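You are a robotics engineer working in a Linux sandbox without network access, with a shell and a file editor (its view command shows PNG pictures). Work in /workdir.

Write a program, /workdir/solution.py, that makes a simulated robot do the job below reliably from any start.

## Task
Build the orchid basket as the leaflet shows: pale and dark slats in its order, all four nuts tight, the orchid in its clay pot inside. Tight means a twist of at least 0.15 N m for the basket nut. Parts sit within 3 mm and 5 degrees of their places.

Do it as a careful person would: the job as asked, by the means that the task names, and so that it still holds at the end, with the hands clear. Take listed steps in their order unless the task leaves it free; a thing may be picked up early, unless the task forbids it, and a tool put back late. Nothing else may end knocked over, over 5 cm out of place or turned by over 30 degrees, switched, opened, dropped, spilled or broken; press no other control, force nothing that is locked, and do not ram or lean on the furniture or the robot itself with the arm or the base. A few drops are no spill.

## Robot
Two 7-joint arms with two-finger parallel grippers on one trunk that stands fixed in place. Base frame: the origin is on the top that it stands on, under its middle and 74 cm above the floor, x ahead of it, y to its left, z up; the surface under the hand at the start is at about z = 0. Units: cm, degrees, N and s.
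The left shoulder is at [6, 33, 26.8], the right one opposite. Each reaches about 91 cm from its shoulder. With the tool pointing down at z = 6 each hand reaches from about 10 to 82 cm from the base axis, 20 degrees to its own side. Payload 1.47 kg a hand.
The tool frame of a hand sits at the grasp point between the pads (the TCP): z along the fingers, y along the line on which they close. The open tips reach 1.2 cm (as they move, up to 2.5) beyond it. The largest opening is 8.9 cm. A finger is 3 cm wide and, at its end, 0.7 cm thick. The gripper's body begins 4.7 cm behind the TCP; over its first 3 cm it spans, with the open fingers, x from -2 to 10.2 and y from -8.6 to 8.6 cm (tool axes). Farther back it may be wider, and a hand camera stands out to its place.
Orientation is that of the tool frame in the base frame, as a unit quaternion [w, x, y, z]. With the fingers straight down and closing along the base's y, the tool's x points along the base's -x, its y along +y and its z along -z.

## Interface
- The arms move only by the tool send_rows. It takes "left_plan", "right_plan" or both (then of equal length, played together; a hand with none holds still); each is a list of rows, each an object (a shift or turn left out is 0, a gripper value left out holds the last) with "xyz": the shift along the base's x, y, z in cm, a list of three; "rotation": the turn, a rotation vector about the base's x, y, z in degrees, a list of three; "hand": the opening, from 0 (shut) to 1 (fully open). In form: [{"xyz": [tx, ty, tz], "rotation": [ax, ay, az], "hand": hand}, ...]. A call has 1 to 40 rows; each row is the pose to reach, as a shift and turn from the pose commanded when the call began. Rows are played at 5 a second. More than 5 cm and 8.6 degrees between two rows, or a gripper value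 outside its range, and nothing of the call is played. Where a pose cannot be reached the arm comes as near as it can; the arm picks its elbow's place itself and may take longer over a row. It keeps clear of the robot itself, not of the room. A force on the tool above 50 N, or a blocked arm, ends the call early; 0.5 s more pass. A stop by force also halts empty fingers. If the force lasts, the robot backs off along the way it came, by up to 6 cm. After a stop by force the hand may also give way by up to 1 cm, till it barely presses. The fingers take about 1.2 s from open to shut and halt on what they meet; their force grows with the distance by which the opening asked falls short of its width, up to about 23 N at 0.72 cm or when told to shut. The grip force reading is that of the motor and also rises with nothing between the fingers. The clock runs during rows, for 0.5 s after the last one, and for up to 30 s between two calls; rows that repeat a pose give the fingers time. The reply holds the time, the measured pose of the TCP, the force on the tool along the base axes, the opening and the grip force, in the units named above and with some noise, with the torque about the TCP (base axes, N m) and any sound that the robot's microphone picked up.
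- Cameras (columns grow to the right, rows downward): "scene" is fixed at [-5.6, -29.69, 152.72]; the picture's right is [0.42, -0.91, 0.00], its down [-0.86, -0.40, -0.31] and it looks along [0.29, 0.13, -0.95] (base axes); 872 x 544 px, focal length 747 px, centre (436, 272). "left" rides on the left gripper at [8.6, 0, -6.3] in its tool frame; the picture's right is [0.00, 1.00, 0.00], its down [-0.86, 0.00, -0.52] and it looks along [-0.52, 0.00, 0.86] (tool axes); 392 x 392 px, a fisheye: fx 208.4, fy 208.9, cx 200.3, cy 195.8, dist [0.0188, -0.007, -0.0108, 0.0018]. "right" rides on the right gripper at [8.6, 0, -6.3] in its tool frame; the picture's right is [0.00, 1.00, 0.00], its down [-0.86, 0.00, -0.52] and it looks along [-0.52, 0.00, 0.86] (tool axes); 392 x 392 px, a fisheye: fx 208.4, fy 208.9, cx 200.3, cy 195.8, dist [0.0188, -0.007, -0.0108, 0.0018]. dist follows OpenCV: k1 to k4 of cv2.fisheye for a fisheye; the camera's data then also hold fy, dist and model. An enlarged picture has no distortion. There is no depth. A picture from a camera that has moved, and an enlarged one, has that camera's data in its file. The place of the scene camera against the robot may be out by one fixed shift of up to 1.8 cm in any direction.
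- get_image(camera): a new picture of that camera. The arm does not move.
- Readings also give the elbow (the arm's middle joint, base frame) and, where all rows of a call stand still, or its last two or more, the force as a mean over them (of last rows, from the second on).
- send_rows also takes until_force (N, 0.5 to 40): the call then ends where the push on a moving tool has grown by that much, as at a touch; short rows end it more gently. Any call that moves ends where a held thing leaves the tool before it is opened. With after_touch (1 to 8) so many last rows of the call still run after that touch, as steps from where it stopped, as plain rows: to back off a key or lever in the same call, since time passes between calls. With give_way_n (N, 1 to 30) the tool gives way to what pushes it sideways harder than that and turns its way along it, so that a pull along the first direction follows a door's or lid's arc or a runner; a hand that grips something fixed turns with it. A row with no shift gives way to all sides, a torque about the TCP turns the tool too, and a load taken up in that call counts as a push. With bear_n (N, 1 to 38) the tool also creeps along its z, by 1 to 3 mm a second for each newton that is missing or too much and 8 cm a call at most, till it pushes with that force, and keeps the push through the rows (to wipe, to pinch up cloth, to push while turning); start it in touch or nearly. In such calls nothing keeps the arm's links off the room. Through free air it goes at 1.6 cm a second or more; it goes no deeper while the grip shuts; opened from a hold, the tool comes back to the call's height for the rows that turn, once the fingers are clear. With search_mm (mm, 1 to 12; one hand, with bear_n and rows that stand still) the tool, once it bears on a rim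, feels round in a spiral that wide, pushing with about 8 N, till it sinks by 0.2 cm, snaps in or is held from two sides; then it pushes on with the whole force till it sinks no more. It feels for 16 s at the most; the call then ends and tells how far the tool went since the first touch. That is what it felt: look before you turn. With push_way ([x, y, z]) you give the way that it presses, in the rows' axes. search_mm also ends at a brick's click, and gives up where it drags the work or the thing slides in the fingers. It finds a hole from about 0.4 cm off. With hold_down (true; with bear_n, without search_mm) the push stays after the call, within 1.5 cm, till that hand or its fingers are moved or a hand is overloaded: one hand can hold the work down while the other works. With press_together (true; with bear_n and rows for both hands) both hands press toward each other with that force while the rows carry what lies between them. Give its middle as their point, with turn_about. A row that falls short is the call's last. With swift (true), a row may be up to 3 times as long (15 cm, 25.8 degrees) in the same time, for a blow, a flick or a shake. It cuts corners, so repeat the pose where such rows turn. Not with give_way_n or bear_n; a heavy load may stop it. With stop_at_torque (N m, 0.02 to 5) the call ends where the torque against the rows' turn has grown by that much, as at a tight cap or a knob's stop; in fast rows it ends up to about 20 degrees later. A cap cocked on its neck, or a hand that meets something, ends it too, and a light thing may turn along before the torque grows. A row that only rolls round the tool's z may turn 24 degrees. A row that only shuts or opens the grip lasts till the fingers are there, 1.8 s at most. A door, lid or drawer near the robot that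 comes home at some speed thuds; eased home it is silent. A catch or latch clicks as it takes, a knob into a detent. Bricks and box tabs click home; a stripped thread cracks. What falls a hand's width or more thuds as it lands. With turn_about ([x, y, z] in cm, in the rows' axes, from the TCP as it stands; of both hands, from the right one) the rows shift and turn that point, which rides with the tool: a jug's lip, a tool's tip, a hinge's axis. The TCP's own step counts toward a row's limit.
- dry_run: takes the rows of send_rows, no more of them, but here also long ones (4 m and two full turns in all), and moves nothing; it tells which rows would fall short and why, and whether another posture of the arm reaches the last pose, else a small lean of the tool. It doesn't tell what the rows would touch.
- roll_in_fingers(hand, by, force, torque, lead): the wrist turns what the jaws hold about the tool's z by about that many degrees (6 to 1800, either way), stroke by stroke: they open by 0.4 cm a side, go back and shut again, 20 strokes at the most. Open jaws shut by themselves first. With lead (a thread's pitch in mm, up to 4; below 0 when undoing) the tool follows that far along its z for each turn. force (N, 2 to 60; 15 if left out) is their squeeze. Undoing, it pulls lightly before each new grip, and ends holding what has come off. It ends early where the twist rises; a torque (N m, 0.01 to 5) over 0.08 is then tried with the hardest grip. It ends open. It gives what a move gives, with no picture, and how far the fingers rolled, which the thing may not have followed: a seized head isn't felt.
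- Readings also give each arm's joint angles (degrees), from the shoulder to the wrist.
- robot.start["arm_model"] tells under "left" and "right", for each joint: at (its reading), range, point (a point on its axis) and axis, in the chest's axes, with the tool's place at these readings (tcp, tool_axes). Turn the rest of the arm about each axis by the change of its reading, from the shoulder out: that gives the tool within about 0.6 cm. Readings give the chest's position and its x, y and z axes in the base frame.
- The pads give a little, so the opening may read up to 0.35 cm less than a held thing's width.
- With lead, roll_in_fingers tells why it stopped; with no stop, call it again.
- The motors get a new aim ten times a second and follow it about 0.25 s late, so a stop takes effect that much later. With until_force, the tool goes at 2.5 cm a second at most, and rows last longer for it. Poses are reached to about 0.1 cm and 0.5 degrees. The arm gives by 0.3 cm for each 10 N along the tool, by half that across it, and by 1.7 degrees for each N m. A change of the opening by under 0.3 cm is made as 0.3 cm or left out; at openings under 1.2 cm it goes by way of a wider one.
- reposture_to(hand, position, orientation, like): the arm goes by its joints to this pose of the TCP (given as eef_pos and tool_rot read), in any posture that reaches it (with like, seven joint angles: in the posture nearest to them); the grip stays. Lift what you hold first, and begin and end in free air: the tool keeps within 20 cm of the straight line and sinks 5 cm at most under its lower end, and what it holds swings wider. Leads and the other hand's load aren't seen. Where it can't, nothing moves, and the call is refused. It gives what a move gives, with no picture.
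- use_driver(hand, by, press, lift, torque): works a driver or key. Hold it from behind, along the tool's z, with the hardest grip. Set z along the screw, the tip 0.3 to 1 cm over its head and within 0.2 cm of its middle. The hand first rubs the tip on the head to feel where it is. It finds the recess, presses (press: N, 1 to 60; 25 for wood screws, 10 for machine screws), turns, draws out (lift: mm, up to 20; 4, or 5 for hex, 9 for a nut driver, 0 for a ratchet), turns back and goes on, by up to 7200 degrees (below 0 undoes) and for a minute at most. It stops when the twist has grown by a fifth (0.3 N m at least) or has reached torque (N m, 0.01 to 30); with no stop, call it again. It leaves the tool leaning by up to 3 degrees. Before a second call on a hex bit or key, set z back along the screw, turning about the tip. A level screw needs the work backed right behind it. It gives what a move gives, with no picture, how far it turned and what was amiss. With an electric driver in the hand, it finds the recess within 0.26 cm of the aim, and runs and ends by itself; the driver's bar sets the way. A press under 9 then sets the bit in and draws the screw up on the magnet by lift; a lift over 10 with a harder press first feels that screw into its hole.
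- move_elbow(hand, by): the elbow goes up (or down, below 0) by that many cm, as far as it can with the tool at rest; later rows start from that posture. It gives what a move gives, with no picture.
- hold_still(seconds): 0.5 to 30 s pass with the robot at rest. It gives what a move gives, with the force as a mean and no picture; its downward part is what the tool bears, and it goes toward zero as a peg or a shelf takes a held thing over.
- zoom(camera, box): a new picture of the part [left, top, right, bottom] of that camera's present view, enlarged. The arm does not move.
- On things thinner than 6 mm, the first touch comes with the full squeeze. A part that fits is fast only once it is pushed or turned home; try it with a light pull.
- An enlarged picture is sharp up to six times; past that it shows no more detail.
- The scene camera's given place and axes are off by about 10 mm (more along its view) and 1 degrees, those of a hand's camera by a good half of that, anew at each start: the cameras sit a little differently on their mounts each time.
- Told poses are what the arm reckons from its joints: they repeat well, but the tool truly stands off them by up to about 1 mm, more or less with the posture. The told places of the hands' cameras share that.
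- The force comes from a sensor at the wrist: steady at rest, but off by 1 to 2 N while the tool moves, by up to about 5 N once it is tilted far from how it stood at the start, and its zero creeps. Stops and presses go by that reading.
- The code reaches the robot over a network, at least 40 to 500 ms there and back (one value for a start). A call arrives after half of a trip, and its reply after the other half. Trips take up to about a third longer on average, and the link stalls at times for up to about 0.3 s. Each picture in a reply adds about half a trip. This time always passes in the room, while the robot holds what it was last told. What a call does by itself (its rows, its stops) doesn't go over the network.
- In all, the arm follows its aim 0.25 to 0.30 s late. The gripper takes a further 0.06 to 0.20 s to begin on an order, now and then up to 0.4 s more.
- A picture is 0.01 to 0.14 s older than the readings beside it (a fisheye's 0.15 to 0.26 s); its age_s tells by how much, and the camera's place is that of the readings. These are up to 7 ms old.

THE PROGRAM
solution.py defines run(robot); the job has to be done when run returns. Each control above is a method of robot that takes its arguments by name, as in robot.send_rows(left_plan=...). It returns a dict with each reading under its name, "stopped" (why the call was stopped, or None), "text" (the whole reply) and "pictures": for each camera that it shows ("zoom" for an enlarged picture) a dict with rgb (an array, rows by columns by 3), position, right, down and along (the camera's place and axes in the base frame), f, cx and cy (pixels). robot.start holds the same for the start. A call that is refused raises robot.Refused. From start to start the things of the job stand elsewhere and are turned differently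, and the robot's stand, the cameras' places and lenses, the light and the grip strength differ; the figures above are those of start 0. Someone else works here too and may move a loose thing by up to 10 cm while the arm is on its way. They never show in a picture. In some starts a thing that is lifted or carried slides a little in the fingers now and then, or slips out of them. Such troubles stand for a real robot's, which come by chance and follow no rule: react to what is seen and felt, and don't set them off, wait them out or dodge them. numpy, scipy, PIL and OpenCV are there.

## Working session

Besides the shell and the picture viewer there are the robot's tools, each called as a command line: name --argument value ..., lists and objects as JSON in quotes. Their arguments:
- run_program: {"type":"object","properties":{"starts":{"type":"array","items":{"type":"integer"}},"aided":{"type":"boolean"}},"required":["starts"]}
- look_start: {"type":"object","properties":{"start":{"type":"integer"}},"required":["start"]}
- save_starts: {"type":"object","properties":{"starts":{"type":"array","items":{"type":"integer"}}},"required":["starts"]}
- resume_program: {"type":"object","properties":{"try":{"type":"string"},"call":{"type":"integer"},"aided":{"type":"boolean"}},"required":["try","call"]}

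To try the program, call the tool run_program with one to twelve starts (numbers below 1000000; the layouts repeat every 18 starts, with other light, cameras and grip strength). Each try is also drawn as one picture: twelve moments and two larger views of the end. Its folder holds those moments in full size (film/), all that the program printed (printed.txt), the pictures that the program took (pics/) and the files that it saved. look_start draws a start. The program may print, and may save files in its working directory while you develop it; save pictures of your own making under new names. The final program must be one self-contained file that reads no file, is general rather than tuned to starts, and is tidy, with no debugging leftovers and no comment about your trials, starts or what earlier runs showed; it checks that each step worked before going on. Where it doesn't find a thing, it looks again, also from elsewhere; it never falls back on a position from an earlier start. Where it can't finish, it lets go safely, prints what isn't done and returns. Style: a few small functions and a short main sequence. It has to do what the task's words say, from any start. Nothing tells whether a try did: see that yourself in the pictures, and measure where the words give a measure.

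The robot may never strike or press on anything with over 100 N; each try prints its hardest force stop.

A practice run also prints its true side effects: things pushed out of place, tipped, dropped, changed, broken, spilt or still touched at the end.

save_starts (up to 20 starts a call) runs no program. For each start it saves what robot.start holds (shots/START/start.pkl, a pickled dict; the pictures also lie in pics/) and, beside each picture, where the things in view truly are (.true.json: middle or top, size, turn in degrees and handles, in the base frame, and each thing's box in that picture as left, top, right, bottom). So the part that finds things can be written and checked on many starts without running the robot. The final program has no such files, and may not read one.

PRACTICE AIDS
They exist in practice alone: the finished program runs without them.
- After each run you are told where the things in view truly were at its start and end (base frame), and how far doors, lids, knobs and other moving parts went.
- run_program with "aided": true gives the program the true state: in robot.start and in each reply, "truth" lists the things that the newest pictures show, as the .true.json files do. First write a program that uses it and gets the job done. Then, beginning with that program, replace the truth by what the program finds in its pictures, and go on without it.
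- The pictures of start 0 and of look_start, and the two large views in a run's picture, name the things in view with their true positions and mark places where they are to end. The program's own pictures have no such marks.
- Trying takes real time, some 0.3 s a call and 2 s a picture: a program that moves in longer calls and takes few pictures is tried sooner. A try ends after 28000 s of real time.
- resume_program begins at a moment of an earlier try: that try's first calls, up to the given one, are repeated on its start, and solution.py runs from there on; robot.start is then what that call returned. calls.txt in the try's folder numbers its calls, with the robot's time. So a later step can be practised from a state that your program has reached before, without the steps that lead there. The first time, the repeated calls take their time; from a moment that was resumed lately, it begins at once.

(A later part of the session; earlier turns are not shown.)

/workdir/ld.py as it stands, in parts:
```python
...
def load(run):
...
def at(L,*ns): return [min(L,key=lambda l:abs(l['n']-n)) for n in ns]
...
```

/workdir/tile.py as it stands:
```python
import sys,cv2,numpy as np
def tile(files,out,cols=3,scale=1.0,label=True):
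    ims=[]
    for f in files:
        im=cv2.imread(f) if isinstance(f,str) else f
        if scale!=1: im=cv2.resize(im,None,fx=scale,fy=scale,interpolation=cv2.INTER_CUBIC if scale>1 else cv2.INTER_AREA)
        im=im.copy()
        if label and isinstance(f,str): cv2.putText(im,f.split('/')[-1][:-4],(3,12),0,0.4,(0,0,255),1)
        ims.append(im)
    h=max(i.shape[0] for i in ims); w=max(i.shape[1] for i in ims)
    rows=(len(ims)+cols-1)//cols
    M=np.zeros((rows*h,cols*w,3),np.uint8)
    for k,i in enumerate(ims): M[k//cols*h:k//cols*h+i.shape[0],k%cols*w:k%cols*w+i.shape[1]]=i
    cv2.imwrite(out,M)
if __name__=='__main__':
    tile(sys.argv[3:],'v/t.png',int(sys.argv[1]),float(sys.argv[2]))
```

```bash
cd /workdir && for s in 18; do echo == $s; cut -c1-200 runs/020_start$s/notes.txt | grep -v "   basket \[\|   laid\|  low \| layer" | sed 's/; the commanded pose is now the measured one//' | tail -n +4 | head -60; done
```

```text
== 18
 181 #63 grain 6.16 4.26 -0.04
 198 #70    measure pot [44.54  3.36  7.5 ] 0.73
 210 #75    pick pot right [44.54  3.36  7.2 ] yaw 0.00 tw -43.33 hold 0.00 0.00 cost 12.22 w 7.63 True
 219 #81    not there
 239 #87    measure pot [46.52 11.87  7.5 ] 0.60
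 250 #92    pick pot left [46.52 11.87  7.2 ] yaw -150.00 tw -122.48 hold 0.00 0.00 cost 15.47 w 5.68 True
 268 #100    pot seated [ 0.07 -0.05  0.04]
 273 #105    pot is at [(array([ 0.17, -0.1 ,  0.  ]), np.float32(0.99352795))]
 312 #122    pick pale right [24.02  0.16  2.7 ] yaw -13.44 tw -74.90 hold 0.00 0.00 cost 11.55 w 2.00 True
 323 #129    aim [0.19 0.05 2.98] 0.88 [0.22 0.08 3.01] 0.07 0.50 1.00 rod [-0.08  0.02] 0.75
 370 #151    pick pale left [29.75  7.21  2.7 ] yaw -3.25 tw 44.07 hold 0.00 0.00 cost 13.88 w 2.00 True
 380 #158    aim [0.04 0.01 2.79] 0.80 [0.05 0.04 2.79] 0.09 -0.23 1.00 rod [0.03 0.02] 0.75
 421 #177    pick pale right [ 34.3  -57.28   2.7 ] yaw 1.05 tw 41.64 hold 0.00 0.00 cost 13.63 w 2.00 True
 431 #185    aim [ 0.12 -0.02  2.93] 0.87 [ 0.14 -0.    2.94] 0.05 0.15 0.87 rod [0.05 0.01] 1.00
 472 #203    pick pale right [ 58.07 -45.59   2.7 ] yaw -64.93 tw -51.36 hold 0.00 0.00 cost 14.48 w 2.00 True
 483 #211    aim [ 0.14 -0.01  2.93] 0.87 [0.17 0.02 2.95] -0.03 -0.14 1.00 rod [0.09 0.05] 0.95
 521 #228    pick dark right [ 49.52 -18.33   2.95] yaw 96.33 tw 77.71 hold -3.22 12.00 cost 19.02 w 2.00 True
 530 #235    aim [-3.1   0.05  3.16] 0.87 [-3.16  0.07  3.3 ] 0.03 11.22 0.93 rod [-0.06 -0.06] 0.90
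 568 #252    pick dark right [ 40.73 -42.61   2.7 ] yaw -59.86 tw -44.42 hold 0.00 0.00 cost 14.21 w 2.00 True
 579 #259    aim [0.17 0.06 3.  ] 0.85 [0.19 0.1  2.96] 0.00 0.45 1.00 rod [0.06 0.03] 0.90
 595 #270    aim [0.11 0.05 2.91] 0.78 [0.2  0.08 2.99] 0.06 0.33 0.97 rod [0.03 0.09] 0.90
 632 #287    pick dark right [ 34.11 -65.42   2.7 ] yaw 33.33 tw 82.37 hold 0.00 0.00 cost 14.04 w 2.00 True
 645 #298    aim [ 0.09 -0.    2.86] 0.82 [0.17 0.01 2.98] 0.07 -0.03 0.97 rod [ 0.08 -0.  ] 1.00
 660 #309    aim [0.09 0.02 2.89] 0.91 [0.12 0.03 2.88] 0.10 0.02 0.97 rod [0.01 0.  ] 1.00
 707 #330    pick dark left [47.65 35.84  2.7 ] yaw -5.32 tw -9.22 hold 0.00 0.00 cost 14.80 w 2.00 True
 717 #338    aim [ 0.02 -0.01  2.72] 0.84 [0.05 0.02 2.71] 0.04 -0.23 1.00 rod [0.01 0.02] 0.95
 758 #358    pick pale left [31.64 13.21  2.7 ] yaw 1.70 tw 39.32 hold 0.00 0.00 cost 14.74 w 2.00 True
 767 #365    aim [0.09 0.01 2.77] 0.83 [0.11 0.03 2.79] 0.10 -0.19 1.00 rod [ 0.03 -0.04] 0.70
 804 #382    pick pale left [33.55 18.87  2.7 ] yaw 3.23 tw 30.35 hold 0.00 0.00 cost 14.38 w 2.00 True
 815 #390    aim [0.09 0.02 2.77] 0.88 [0.11 0.04 2.78] 0.00 0.07 1.00 rod [ 0.04 -0.01] 0.80
 857 #410    pick pale left [32.6  25.55  2.7 ] yaw -6.00 tw 9.62 hold -2.80 0.00 cost 15.47 w 2.00 True
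 869 #418    aim [-2.78  0.03  2.71] 0.95 [-2.77  0.04  2.74] 0.05 -0.02 1.00 rod [ 0.01 -0.  ] 0.75
 901 #433 STOP 433 send_rows stopped in row 1 (left hand): the arm was blocked (forearm on something outside) [22.0, 43.54, 9.2] [19.14, -54.22, 33.99]
 902 #434 STOP 434 send_rows stopped in row 2 (left hand): the arm was blocked [21.96, 43.48, 10.31] [19.14, -54.24, 34.0]
 903 #435 STOP 435 send_rows stopped in row 2 (left hand): the arm was blocked [21.91, 43.44, 11.63] [19.14, -54.25, 33.99]
 904 #436 STOP 436 send_rows stopped in row 2 (left hand): the arm was blocked (forearm on something outside) [21.77, 43.25, 11.89] [19.14, -54.24, 33.99]
 904 #436    pick pale left [22.15 43.47  2.7 ] yaw -85.55 tw -118.49 hold -5.50 0.00 cost 27.64 w 3.28 False
 905 #437 STOP 437 send_rows stopped in row 2 (left hand): the arm was blocked (forearm on something outside) [21.68, 43.17, 13.01] [19.14, -54.24, 33.99]
 906 #438 STOP 438 send_rows stopped in row 2 (left hand): the arm was blocked [21.52, 42.95, 13.27] [19.14, -54.23, 33.99]
 908 #439 STOP 439 send_rows stopped in row 2 (left hand): the arm was blocked [21.49, 42.97, 14.23] [19.14, -54.25, 33.99]
 927 #447 STOP 447 send_rows stopped in row 3 (left hand): the arm was blocked (forearm on something outside) [23.28, 31.27, 9.31] [19.12, -54.26, 34.1]
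 930 #448 STOP 448 send_rows stopped in row 4 (left hand): the arm was blocked (forearm on something outside) [23.4, 30.53, 13.81] [19.12, -54.26, 34.11]
 931 #449    pick pale left [23.07 32.    2.95] yaw -85.56 tw -82.25 hold 5.92 -12.00 cost 29.08 w 3.28 False
 957 #456 STOP 456 send_rows stopped in row 1 (left hand): the arm was blocked (forearm on something outside) [21.93, 38.95, 9.09] [19.14, -54.3, 34.23]
 960 #457 STOP 457 send_rows stopped in row 6 (left hand): the arm was blocked (forearm on something outside) [21.33, 40.91, 23.79] [19.14, -54.3, 34.23]
 961 #458    pick pale left [22.68 36.86  2.95] yaw -85.59 tw -98.63 hold 1.08 12.00 cost 23.42 w 3.28 True
 979 #465 STOP 465 send_rows stopped in row 1 (left hand): the arm was blocked (forearm on something outside) [22.28, 38.4, 9.28] [19.14, -54.34, 34.29]
 980 #466 STOP 466 send_rows stopped in row 6 (left hand): the arm was blocked [22.03, 40.43, 20.15] [19.13, -54.34, 34.27]
 982 #467 STOP 467 send_rows stopped in row 2 (left hand): the arm was blocked (forearm on something outside) [21.77, 39.33, 21.83] [19.13, -54.34, 34.28]
 984 #468    pick pale left [22.64 36.86  2.95] yaw -85.50 tw -98.59 hold 1.08 12.00 cost 29.41 w 3.28 True
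1006 #476 STOP 476 send_rows stopped in row 1 (left hand): the arm was blocked (forearm on something outside) [23.18, 30.85, 9.42] [19.13, -54.32, 34.28]
1008 #477 STOP 477 send_rows stopped in row 2 (left hand): the arm was blocked (forearm on something outside) [22.91, 31.04, 9.84] [19.13, -54.34, 34.28]
1010 #478 STOP 478 send_rows stopped in row 6 (left hand): the arm was blocked (forearm on something outside) [23.25, 28.9, 20.11] [19.12, -54.34, 34.29]
1011 #479    pick pale left [23.04 32.02  2.95] yaw 94.56 tw 97.81 hold -5.92 12.00 cost 30.35 w 3.28 False
1015 #481    not there
1038 #487 STOP 487 send_rows stopped in row 1 (left hand): the arm was blocked (forearm on something outside) [23.07, 33.39, 9.69] [19.14, -54.36, 34.32]
1040 #488 STOP 488 send_rows stopped in row 5 (left hand): the arm was blocked (forearm on something outside) [23.42, 30.27, 17.96] [19.14, -54.35, 34.32]
1042 #489    pick pale left [22.79 35.71  3.15] yaw 94.57 tw 85.38 hold -2.25 22.00 cost 33.38 w 3.28 False
1063 #496 STOP 496 send_rows stopped in row 3 (left hand): the arm was blocked (forearm on something outside) [21.79, 43.66, 8.91] [19.16, -54.4, 34.43]
1064 #497 STOP 497 send_rows stopped in row 3 (left hand): the arm was blocked (forearm on something outside) [21.7, 43.56, 10.31] [19.19, -54.32, 34.41]
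```

```bash
cd /workdir && for s in 26; do echo == $s; cut -c1-200 runs/020_start$s/notes.txt | grep -v "   basket \[\|   laid\| layer [0-9]" | sed 's/; the commanded pose is now the measured one//' | tail -n +2 | cut -c1-170 | head -100; done
```

```text
== 26
 128 #46 mount [-0.12 -0.32  0.1  -0.62  0.21  0.18] 38 14 0.08
 179 #64 mount [ 0.02  0.32  0.35  0.54 -0.17 -0.1 ] 30 11 0.09
 198 #70 grain 5.20 6.57 87.24
 215 #76    measure pot [43.79  6.9   7.5 ] 0.77
 226 #81    pick pot left [43.79  6.48  7.45] yaw -90.00 tw -54.94 hold 0.42 -12.00 cost 22.25 w 5.76 True
 249 #93    pot seated [ 0.04 -0.01 -0.01]
 254 #98    pot is at [(array([ 0.11, -0.15,  0.  ]), np.float32(0.9911438))]
 280 #108    pick pale left [22.46  1.59  2.7 ] yaw -9.05 tw 53.30 hold -2.80 0.00 cost 11.06 w 1.98 True
 289 #115    aim [-2.73 -0.02  2.84] 0.85 [-2.72 -0.01  2.77] 0.56 0.82 1.00 rod [-0.03 -0.01] 0.70
 298 #119    low 8.63 seat 4.47
 332 #136    pick pale right [ 24.24 -65.6    2.7 ] yaw -33.50 tw 27.29 hold 0.00 0.00 cost 14.30 w 1.98 True
 344 #145    aim [0.28 0.04 2.97] 0.76 [0.27 0.06 2.95] -0.09 0.15 1.00 rod [0.06 0.01] 0.85
 349 #148    low 13.94 seat 4.65
 359 #156    aim [0.29 0.04 2.9 ] 0.71 [0.29 0.06 2.88] 0.05 -0.16 1.00 rod [ 0.07 -0.03] 0.90
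 366 #159    low 8.72 seat 4.58
 396 #173    pick pale left [29.33 19.79  2.7 ] yaw 10.75 tw 40.25 hold 0.00 0.00 cost 14.92 w 3.33 True
 419 #182    pick pale left [26.25 11.37  2.7 ] yaw -3.72 tw 43.16 hold 0.00 0.00 cost 15.62 w 1.98 True
 428 #189    aim [ 0.13 -0.05  3.29] 0.94 [ 0.15 -0.02  3.28] 0.51 -0.03 1.00 rod [ 0.01 -0.  ] 0.95
 433 #192    low 14.38 seat 6.18
 443 #200    aim [ 0.15 -0.07  3.32] 0.94 [ 0.15 -0.03  3.28] 0.49 0.26 1.00 rod [-0.    0.04] 1.00
 450 #203    low 8.67 seat 6.18
 488 #221 STOP 221 send_rows stopped in row 6 (right hand): the held thing left the tool [31.07, 32.91, 33.97] [30.14, 6.47, 22.39]
 489 #222    pick pale right [30.12  6.51  2.7 ] yaw 1.72 tw -56.89 hold 0.00 0.00 cost 14.93 w 0.00 True
 519 #234    pick pale right [ 24.61 -52.03   2.7 ] yaw -1.21 tw 44.43 hold 0.00 0.00 cost 15.54 w 1.98 True
 531 #243    aim [0.14 0.08 2.96] 0.80 [0.15 0.09 2.92] 0.06 0.00 0.83 rod [ 0.01 -0.01] 0.95
 538 #246    low 8.67 seat 5.82
 568 #260    pick dark right [ 32.4  -27.59   2.7 ] yaw -24.97 tw -36.58 hold 0.00 0.00 cost 13.97 w 1.98 True
 577 #267    aim [0.31 0.04 3.07] 0.80 [0.2  0.05 2.72] -0.18 0.18 0.93 rod [-0.04 -0.02] 0.95
 586 #271    low 8.69 seat 6.82
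 619 #287    pick dark right [ 36.31 -17.39   2.7 ] yaw -3.94 tw -31.20 hold 0.00 0.00 cost 12.37 w 1.98 True
 628 #294    aim [0.3  0.02 3.05] 0.74 [0.16 0.06 2.59] -0.27 0.42 0.97 rod [ 0.04 -0.01] 1.00
 635 #297    low 8.64 seat 6.69
 668 #312    pick dark right [ 46.81 -51.67   2.7 ] yaw 17.88 tw 42.45 hold 0.00 0.00 cost 14.46 w 1.98 True
 679 #320    aim [0.13 0.08 3.02] 0.79 [0.21 0.09 3.08] 0.10 -0.25 1.00 rod [-0.01 -0.07] 0.90
 688 #326    low 14.12 seat 8.38
 698 #334    aim [0.17 0.1  3.09] 0.84 [0.2  0.12 3.09] 0.02 -0.13 1.00 rod [ 0.06 -0.04] 0.95
 703 #337    low 14.14 seat 8.39
 713 #345    aim [0.17 0.12 3.06] 0.77 [0.21 0.13 3.1 ] -0.09 -0.03 0.97 rod [ 0.04 -0.05] 0.95
 720 #348    low 8.73 seat 8.40
 750 #362    pick dark right [ 31.68 -40.19   2.7 ] yaw 18.00 tw 33.63 hold 0.00 0.00 cost 15.23 w 1.98 True
 761 #370    aim [0.19 0.08 3.04] 0.82 [0.22 0.09 3.01] -0.01 -0.16 1.00 rod [0.01 0.01] 0.80
 770 #374    low 8.67 seat 8.31
 802 #390    pick pale left [30.22  6.51  2.7 ] yaw -3.56 tw 44.00 hold 0.00 0.00 cost 13.99 w 1.98 True
 811 #397    aim [ 0.14 -0.05  2.86] 0.77 [ 0.15 -0.03  2.84] 0.52 0.20 1.00 rod [ 0.04 -0.07] 0.75
 820 #401    low 9.20 seat 9.34
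 845 #414    pick pale left [19.96 20.73  2.7 ] yaw 11.75 tw 53.05 hold -2.80 0.00 cost 17.48 w 3.33 True
 870 #425    pick pale left [33.26 25.95  2.95] yaw 3.52 tw 18.01 hold 5.08 12.00 cost 29.03 w 1.98 False
 870 #425    put down [20.    4.79  0.  ] 0.00
 921 #444    pick pale right [19.84  4.69  2.7 ] yaw -0.33 tw -70.19 hold 0.00 0.00 cost 11.26 w 1.98 True
 931 #451    aim [0.22 0.02 3.27] 0.79 [0.26 0.04 3.34] -0.01 -0.17 1.00 rod [0.06 0.01] 0.90
 936 #454    low 14.40 seat 9.84
 946 #462    aim [0.29 0.02 3.28] 0.82 [0.31 0.04 3.31] -0.02 -0.41 1.00 rod [ 0.07 -0.02] 1.00
 953 #466    low 14.40 seat 9.81
 963 #474    aim [0.2  0.02 3.26] 0.79 [0.23 0.05 3.32] -0.11 0.60 1.00 rod [ 0.07 -0.03] 0.80
 970 #477    low 9.57 seat 9.82
1004 #494    pick pale left [24.23 21.67  2.7 ] yaw 11.81 tw 43.67 hold 1.50 0.00 cost 15.29 w 1.98 True
1016 #502    aim [1.62 0.01 2.81] 0.94 [1.63 0.05 2.78] 0.23 0.06 1.00 rod [ 0.07 -0.03] 0.90
1023 #505    low 10.30 seat 10.48
1047 #516 STOP 516 send_rows stopped in row 13 (left hand): the arm was blocked (forearm on something outside) [20.33, 36.35, 4.13] [19.17, -54.27, 34.0]
1048 #517 STOP 517 send_rows stopped in row 2 (left hand): the arm was blocked (forearm on something outside) [20.11, 36.41, 4.56] [19.18, -54.28, 33.98]
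1049 #518 STOP 518 send_rows stopped in row 2 (left hand): the arm was blocked (forearm on something outside) [19.92, 36.48, 4.63] [19.18, -54.27, 33.99]
1050 #519 STOP 519 send_rows stopped in row 2 (left hand): the arm was blocked (forearm on something outside) [19.78, 36.48, 4.78] [19.18, -54.28, 33.98]
1050 #519    pick pale left [20.1  36.36  2.95] yaw -10.69 tw -24.13 hold 0.42 -12.00 cost 27.68 w 3.33 False
1051 #520 STOP 520 send_rows stopped in row 2 (left hand): the arm was blocked (forearm on something outside) [19.55, 36.59, 4.96] [19.18, -54.28, 33.98]
1052 #521 STOP 521 send_rows stopped in row 2 (left hand): the arm was blocked (forearm on something outside) [19.36, 36.61, 5.13] [19.18, -54.28, 33.97]
1053 #522 STOP 522 send_rows stopped in row 2 (left hand): the arm was blocked (forearm on something outside) [19.16, 36.69, 5.17] [19.18, -54.28, 33.99]
1071 #529 STOP 529 send_rows stopped in row 1 (left hand): the arm was blocked (forearm on something outside) [24.85, 35.48, 8.98] [19.19, -54.33, 34.04]
1073 #530 STOP 530 send_rows stopped in row 4 (left hand): the arm was blocked [24.88, 35.54, 13.98] [19.19, -54.33, 34.04]
1074 #531 STOP 531 send_rows stopped in row 2 (left hand): the arm was blocked (forearm on something outside) [24.73, 35.59, 14.69] [19.19, -54.32, 34.03]
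1075 #532 STOP 532 send_rows stopped in row 2 (left hand): the arm was blocked [24.68, 35.66, 15.11] [19.19, -54.33, 34.02]
1075 #532    pick pale left [25.17 35.39  2.7 ] yaw -10.75 tw -17.90 hold 5.50 0.00 cost 28.34 w 3.33 False
1076 #533 STOP 533 send_rows stopped in row 2 (left hand): the arm was blocked (forearm on something outside) [24.46, 35.7, 15.51] [19.19, -54.32, 34.03]
1077 #534 STOP 534 send_rows stopped in row 2 (left hand): the arm was blocked (forearm on something outside) [24.32, 35.72, 15.98] [19.19, -54.32, 34.04]
1079 #535 STOP 535 send_rows stopped in row 2 (left hand): the arm was blocked (forearm on something outside) [24.21, 35.72, 16.65] [19.19, -54.33, 34.04]
1104 #545    pick pale left [20.4  36.27  3.15] yaw -10.31 tw -23.16 hold 0.75 -22.00 cost 30.28 w 2.05 False
1104 #545    put down [20.    4.79  0.  ] 0.00
1154 #566 STOP 566 send_rows stopped in row 4 (right hand): the held thing left the tool [31.03, 32.94, 33.99] [20.09, 4.68, 17.36]
1155 #567    pick pale right [20.13  4.7   2.7 ] yaw 0.11 tw -69.36 hold 0.00 0.00 cost 11.78 w 0.00 True
1250 #606    pick pale right [20.47  5.23  2.7 ] yaw 12.95 tw -56.34 hold 0.00 0.00 cost 13.07 w 1.98 True
1259 #613    aim [0.1  0.1  2.77] 0.87 [0.17 0.12 2.87] -0.06 -0.39 0.83 rod [ 0.   -0.02] 0.85
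1268 #618    low 10.33 seat 10.57
1297 #632    pick dark right [ 28.01 -46.62   2.7 ] yaw 2.92 tw 34.66 hold 0.00 0.00 cost 14.75 w 1.98 True
1308 #640    aim [0.35 0.02 3.  ] 0.73 [0.28 0.05 2.83] -0.13 0.16 0.83 rod [-0.03 -0.01] 0.85
1314 #643    low 11.58 seat 11.73
1346 #658    pick dark left [27.38 30.25  2.7 ] yaw 3.95 tw 11.25 hold -2.80 0.00 cost 15.25 w 1.98 True
1357 #666    aim [-2.79 -0.01  2.85] 0.76 [-2.79  0.01  2.88] 0.50 2.40 0.90 rod [ 0.05 -0.01] 0.75
1363 #669    low 11.55 seat 11.78
1369 #674 REFUSED left [12.71 -8.71 25.  ] -92.65 2.40 it found no way there; nothing moved
1369 #675 layer nut (-6.0, -6.0)
1404 #693    pick nut right [32.53 -8.83  3.  ] yaw 0.00 tw -42.35 hold 0.00 0.00 cost 10.81 w 2.50 True
1413 #700    aim [0.33 0.12 3.36] 0.90 [0.2  0.14 3.2 ] -0.00 1.08 0.96 rod [ 0.09 -0.  ] 0.95
1417 #702    nut foot 11.19 [ 0.7 -0.5  0.3]
1423 #703 STOP 703 send_rows stopped in row 10 (right hand): it sank and bears again, or is held from two sides [30.99, 32.96, 33.96] [24.16, -18.32, 13.63]
1423 #703    searched 10.43 [ 1.5 -0.1  0.8]
1608 #710 STOP 710 roll_in_fingers the twist at the wrist rose to the torque asked for [30.99, 32.96, 33.96] [24.15, -18.28, 12.93]
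1608 #710    rolled 2180.00 the twist at the wrist rose to the torque asked for yaw -43.17 [ 24.15 -18.28  12.93] 3.78
1612 #715    nut seen 0.70
1612 #715 layer nut (-6.0, 6.0)
1637 #725    pick nut right [ 43.5  -11.52   3.  ] yaw 30.00 tw 0.18 hold 0.00 0.00 cost 14.56 w 2.50 True
1647 #733    aim [0.32 0.08 3.35] 0.90 [0.22 0.1  3.19] -0.00 1.27 0.93 rod [0.09 0.11] 0.85
```

```bash
cd /workdir && cut -c1-170 runs/020_start26/notes.txt | sed 's/; the commanded pose is now the measured one//' | awk '$1>1647' | grep -v "   basket \[\|STOP.*twist" | head -36; python3 - <<'EOF'
from ld import *
from tile import tile
L=load('020_start25')
ls=[l for l in L if 76<=l['n']<=135]
print([(l['n'],l['tag']) for l in ls])
for l in ls:
    t=[t for t in (l['truth'] or []) if 'pot' in t['name']]
    if t: print(l['n'],t[0]['centre'],t[0]['tilt'],end='; ')
tile([l['file'] for l in at(L,80,88,91,118)],'v/t.png',4)
EOF
```

```text
1653 #736    nut foot 11.14 [ 0.7 -0.8 -0.1]
1660 #737 STOP 737 send_rows stopped in row 10 (right hand): it sank and bears again, or is held from two sides [31.0, 32.95, 
1660 #737    searched 10.36 [0.9 0.1 0.3]
1861 #744    rolled 2245.00 the twist at the wrist rose to the torque asked for yaw 81.45 [ 11.51 -17.53  13.29] 3.78
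1865 #748    nut seen 0.45
1865 #748 layer nut (6.0, -6.0)
1895 #761    pick nut right [44.34 -4.84  3.  ] yaw 30.00 tw -6.32 hold 0.00 0.00 cost 13.97 w 2.50 True
1907 #769    aim [0.09 0.07 3.18] 0.97 [0.15 0.1  3.17] -0.00 1.64 0.89 rod [0.11 0.04] 0.80
1914 #773    nut foot 11.14 [ 0.4 -0.5  0.2]
1919 #774 STOP 774 send_rows stopped in row 10 (right hand): it sank and bears again, or is held from two sides [30.99, 32.96,
1919 #774    searched 10.35 [ 1.3 -0.1  0.4]
2104 #781    rolled 2180.00 the twist at the wrist rose to the torque asked for yaw -42.66 [24.58 -6.52 12.72] 3.78
2110 #786    nut seen 1.00
2110 #786 layer nut (6.0, 6.0)
2134 #796    pick nut right [ 48.82 -26.69   3.  ] yaw 60.00 tw 51.61 hold 0.00 0.00 cost 14.28 w 2.50 True
2146 #804    aim [0.18 0.05 3.2 ] 0.93 [0.17 0.09 3.13] -0.00 0.39 0.96 rod [0.06 0.13] 0.85
2150 #806    nut foot 11.21 [ 1.2 -1.6  0.2]
2154 #807 STOP 807 send_rows stopped in row 10 (right hand): it sank and bears again, or is held from two sides [30.99, 32.96,
2154 #807    searched 10.38 [ 1.6 -0.3  0.6]
2334 #814    rolled 2170.00 the twist at the wrist rose to the torque asked for yaw -34.97 [12.47 -5.61 12.74] 3.71
2339 #819    nut seen 0.90
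2356 #828    cane 0.30 [45.34 18.48 19.1 ]
2367 #834    pick orchid left [45.36 18.18 18.  ] yaw 95.00 tw 115.62 hold -0.30 0.00 cost 19.86 w 1.12 True
2381 #842    orchid seated [ 0.01 -0.06  3.46]
2396 #851    orchid seated [-0.03  0.02  3.42]
2410 #859    orchid seated [-0.01  0.02  3.64]
2425 #868    orchid seated [-0.03 -0.01  3.33]
2426 #869    put down [45.34 18.48  0.5 ] 95.00
2502 #901    not there
2509 #903    not there
2515 #905    not there
2521 #907    not there
2528 #909    not there
2532 #911    not there
2538 #913    not there
2544 #915    not there
[(76, 'fetch/assemble'), (80, 'pick/fetch'), (90, 'survey/fetch'), (92, 'survey/fetch'), (94, 'survey/fetch'), (97, 'survey/fetch'), (99, 'survey/fetch'), (101, 'survey/fetch'), (105, 'survey/fetch'), (107, 'survey/fetch'), (109, 'survey/fetch'), (111, 'survey/fetch'), (114, 'fetch/assemble'), (118, 'pick/fetch'), (127, 'fetch/assemble'), (130, 'pick/fetch')]
76 [30.1, 44.0, 3.8] 0; 80 [30.1, 44.0, 3.8] 0; 90 [24.5, 46.6, 2.5] 85; 92 [24.5, 46.6, 2.5] 85; 94 [24.5, 46.6, 2.5] 85; 97 [24.5, 46.6, 2.5] 85; 99 [24.5, 46.6, 2.5] 85; 101 [24.5, 46.6, 2.5] 85; 105 [24.5, 46.6, 2.5] 85; 107 [24.5, 46.6, 2.5] 85; 109 [24.5, 46.6, 2.5] 85; 111 [24.5, 46.6, 2.5] 85; 114 [24.5, 46.6, 2.5] 85; 118 [24.5, 46.6, 2.5] 85; 127 [25.1, 45.8, 2.5] 85; 130 [25.1, 45.8, 2.5] 85; 
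```

View /workdir/v/t.png

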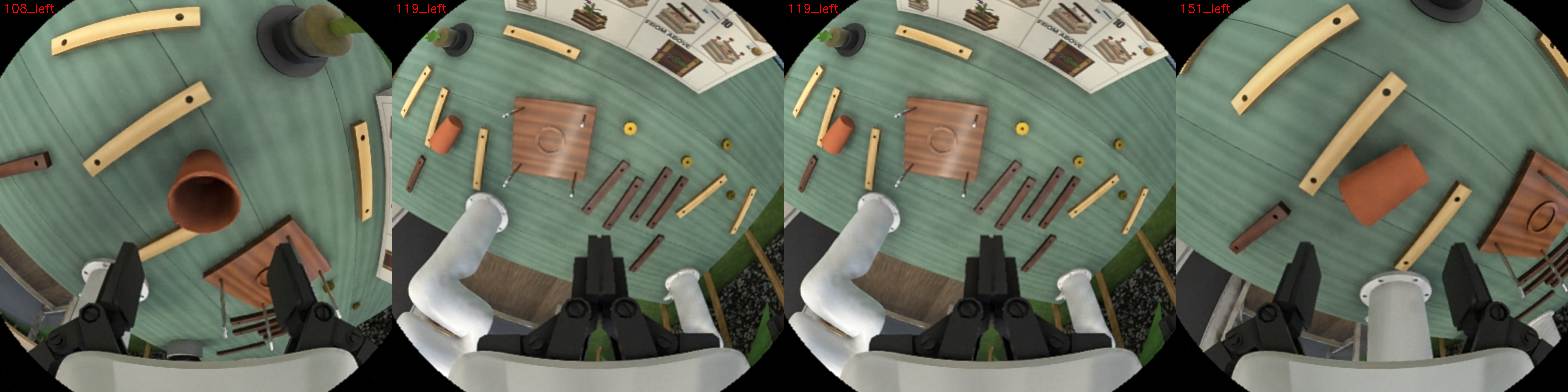

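```bash
cd /workdir && ls -l --time-style=full-iso solution.py | cut -c30-; for s in 18 22 25 26; do d=runs/020_start$s; echo $s $(ls -l --time-style=+%T $d/pics/*.png | awk '{print $6}' | sort | sed -n '1p;$p') $(ls $d/pics/*.png | wc -l) $(ls -l --time-style=+%T $d | awk '{print $6,$7}' | tr '\n' ' '); done; nproc; uptime
```

```text
1 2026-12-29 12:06:15.037578648 +0000 solution.py
18 00:00:00 00:00:00 146 00:00:00 calls.txt 12:47:58 el.pkl 12:48:44 film 00:00:00 film.png 12:47:58 log.pkl 12:47:49 notes.txt 12:47:58 pics 12:47:58 printed.txt 12:07:14 solution.py 12:47:57 state.txt
22 00:00:00 00:00:00 82 00:00:00 calls.txt 12:28:56 el.pkl 12:29:40 film 00:00:00 film.png 12:28:56 log.pkl 12:27:56 notes.txt 12:28:56 pics 12:28:56 printed.txt 12:07:14 solution.py 12:28:55 state.txt
25 00:00:00 00:00:00 58 00:00:00 calls.txt 12:23:41 el.pkl 12:24:04 film 00:00:00 film.png 12:23:41 log.pkl 12:23:35 notes.txt 12:23:41 pics 12:23:41 printed.txt 12:07:14 solution.py 12:23:40 state.txt
26 00:00:00 00:00:00 246 00:00:00 calls.txt 14:30:31 el.pkl 14:32:07 film 00:00:00 film.png 14:30:31 log.pkl 14:29:47 notes.txt 14:30:31 pics 14:30:31 printed.txt 12:07:11 solution.py 14:30:30 state.txt
2
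 14:37:02 up  6:57,  0 users,  load average: 0.00, 0.00, 0.00
```

```bash
cd /workdir && python3 - <<'EOF'
from ld import *
from tile import tile
L=load('020_start26')
ls=[l for l in L if 820<=l['n']<=903]
for l in ls:
    t=[t for t in (l['truth'] or []) if 'orchid' in t['name']]
    print(l['n'],l['tag'],np.array(l['pos']),l['width'],t and (t[0]['centre'],t[0]['tilt'],t[0]['yaw'],t[0]['foot_top_z'])) if l['n']<872 else 0
tile([l['file'] for l in at(L,828,837,838,847)],'v/t.png',4)
EOF
```

```text
824 fetch/assemble [45.37 18.48 31.98] 2.59 ([45.1, 19.9, 10.5], 0, -81.0, [0.5, 20.5])
828 pick/fetch [45.18 18.21 25.54] 3.52 ([45.1, 19.9, 10.5], 0, -81.0, [0.5, 20.5])
837 locate_basket/lower_orchid [ 7.41 -6.94 31.92] 1.12 ([7.3, -8.7, 24.5], 1, 89.0, [14.4, 34.5])
838 locate_basket/lower_orchid [ 7.41 -6.94 31.92] 1.12 ([7.4, -8.7, 24.5], 1, 89.0, [14.4, 34.5])
845 locate_basket/lower_orchid [ 7.29 -6.54 32.03] 1.12 ([7.2, -8.5, 23.8], 1, 89.0, [13.8, 33.8])
846 locate_basket/lower_orchid [ 7.29 -6.54 32.03] 1.12 ([7.1, -8.5, 23.8], 1, 89.0, [13.8, 33.8])
854 locate_basket/lower_orchid [ 7.33 -6.57 31.95] 1.12 ([7.1, -8.3, 23.1], 1, 84.0, [12.9, 33.3])
855 locate_basket/lower_orchid [ 7.33 -6.57 31.95] 1.12 ([7.1, -8.3, 23.1], 1, 84.0, [12.9, 33.3])
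862 locate_basket/lower_orchid [ 7.28 -6.6  32.03] 1.12 ([7.0, -8.1, 22.8], 1, 81.0, [12.7, 33.0])
863 locate_basket/lower_orchid [ 7.28 -6.6  32.03] 1.12 ([7.0, -8.1, 22.8], 1, 81.0, [12.7, 33.0])
```

View /workdir/v/t.png

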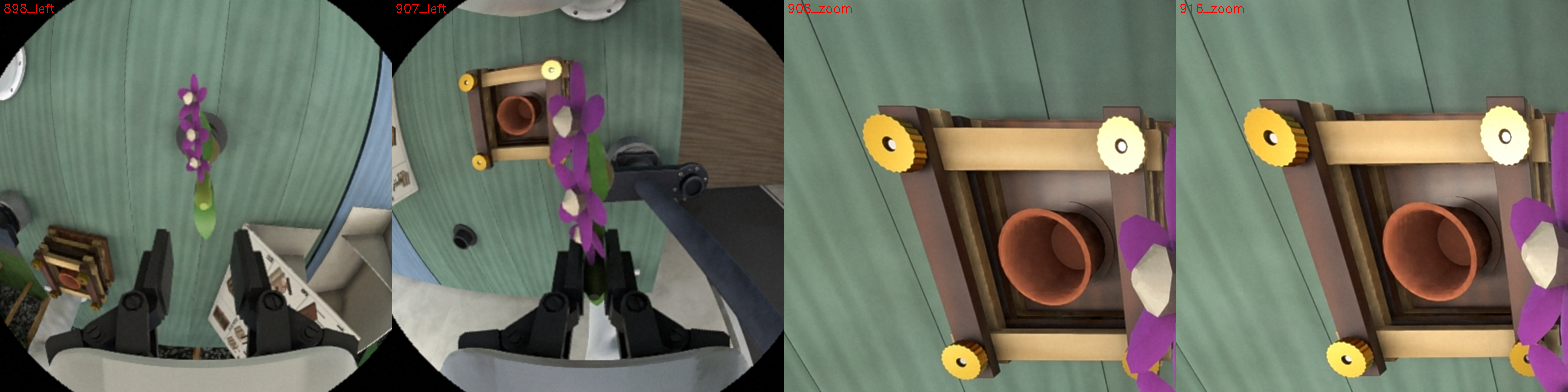

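```bash
cd /workdir && sed -n '834,852p' runs/020_start26/calls.txt; grep -n "   basket \[" runs/020_start26/notes.txt | tail -6; python3 - <<'EOF'
import pickle,numpy as np
np.set_printoptions(precision=2,suppress=True,linewidth=150)
E=pickle.load(open('runs/020_start26/el.pkl','rb'))
for e in E:
    if 837<=e[0]<=845 or 868<=e[0]<=873: print(e[0],np.array(e[1:4]),np.array(e[4:7]),np.array(e[7:]))
EOF
ls runs/020_start26/film
```

```text
834 2367.8 s send_rows
835 2370.0 s reposture_to
836 2372.2 s reposture_to
837 2372.4 s get_image
838 2372.7 s zoom
839 2374.7 s reposture_to
840 2377.3 s send_rows
841 2378.7 s send_rows
842 2381.7 s send_rows
843 2383.1 s send_rows
844 2385.1 s reposture_to
845 2385.3 s get_image
846 2385.7 s zoom
847 2388.5 s reposture_to
848 2391.1 s send_rows
849 2392.5 s send_rows
850 2393.8 s send_rows
851 2396.8 s send_rows
852 2398.2 s send_rows
176:2138 #800    basket [ 18.23 -12.28] 0.57 [ 18.17 -12.18] 85.36 0.66
183:2339 #819    basket [ 18.22 -12.06] 0.58 [ 18.11 -12.17] 86.19 0.64
187:2372 #838    basket [ 17.81 -11.97] 0.44 [ 17.86 -11.86] 85.52 0.57
189:2385 #846    basket [ 18.06 -11.86] 0.53 [ 17.87 -11.86] 85.61 0.65
191:2400 #855    basket [ 17.87 -11.86] 0.60 [ 17.85 -11.89] 85.55 0.64
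193:2414 #863    basket [ 17.85 -11.89] 0.60 [ 17.89 -11.9 ] 85.59 0.78
837 [ 5.72 35.7  56.51] [ 7.41 -6.94 31.92] [ 86.5 -15.3   1.2 117.7   0.5  77.7  -6.5]
838 [ 5.72 35.7  56.51] [ 7.41 -6.94 31.92] [ 86.5 -15.3   1.2 117.7   0.5  77.7  -6.5]
839 [ 7.01 29.7  56.4 ] [ 17.85 -11.61  31.97] [ 80.   -3.5  -4.7 105.8  -0.4  77.7 -19.1]
840 [ 7.   29.61 56.4 ] [ 17.91 -11.46  27.67] [ 79.4  -3.3  -4.2 112.6  -0.4  70.8 -19.2]
841 [ 7.1  29.4  56.31] [ 17.91 -11.61  27.68] [ 79.3  -2.9  -4.3 112.    0.1  71.1 -19.5]
842 [ 7.2  28.79 56.22] [ 17.9  -11.63  23.16] [ 78.8  -1.7  -3.7 118.4   0.   63.  -19.5]
843 [ 7.  29.7 56.4] [ 17.9  -11.57  32.  ] [ 77.7  -3.5  -2.6 105.7   0.   77.8 -19.5]
844 [ 6.01 36.21 56.41] [ 7.29 -6.54 32.03] [ 88.8 -16.3  -0.7 118.6  -0.1  77.7  -6.3]
845 [ 6.01 36.21 56.41] [ 7.29 -6.54 32.03] [ 88.8 -16.3  -0.7 118.6  -0.1  77.7  -6.3]
868 [ 7.22 28.78 56.2 ] [ 17.88 -11.61  23.03] [ 80.8  -1.7  -5.8 118.5   0.2  62.9 -19.1]
869 [ 7.   29.81 56.42] [ 17.86 -11.63  31.93] [ 79.8  -3.6  -4.5 106.   -0.4  77.4 -18.7]
870 [ 7.1  32.01 56.5 ] [35.61  0.26 31.99] [ 51.4  -7.3  -3.1 109.8  -0.6  77.6  48.8]
871 [ 5.3  33.21 56.58] [45.35 18.18 32.01] [ 20.4 -11.5   0.4 114.1  -0.3  77.4 115.9]
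872 [ 6.   32.9  56.59] [45.38 18.18 24.96] [ 20.  -10.1   0.5 124.3   0.3  65.8 115.4]
873 [ 7.38 32.4  56.5 ] [45.41 18.2  19.68] [ 19.6  -7.2   0.9 130.2   0.3  56.9 115.3]
00_0s.png
01_60s.png
02_109s.png
03_241s.png
04_374s.png
05_571s.png
06_792s.png
07_991s.png
08_1222s.png
09_1717s.png
10_2174s.png
11_2589s.png
```

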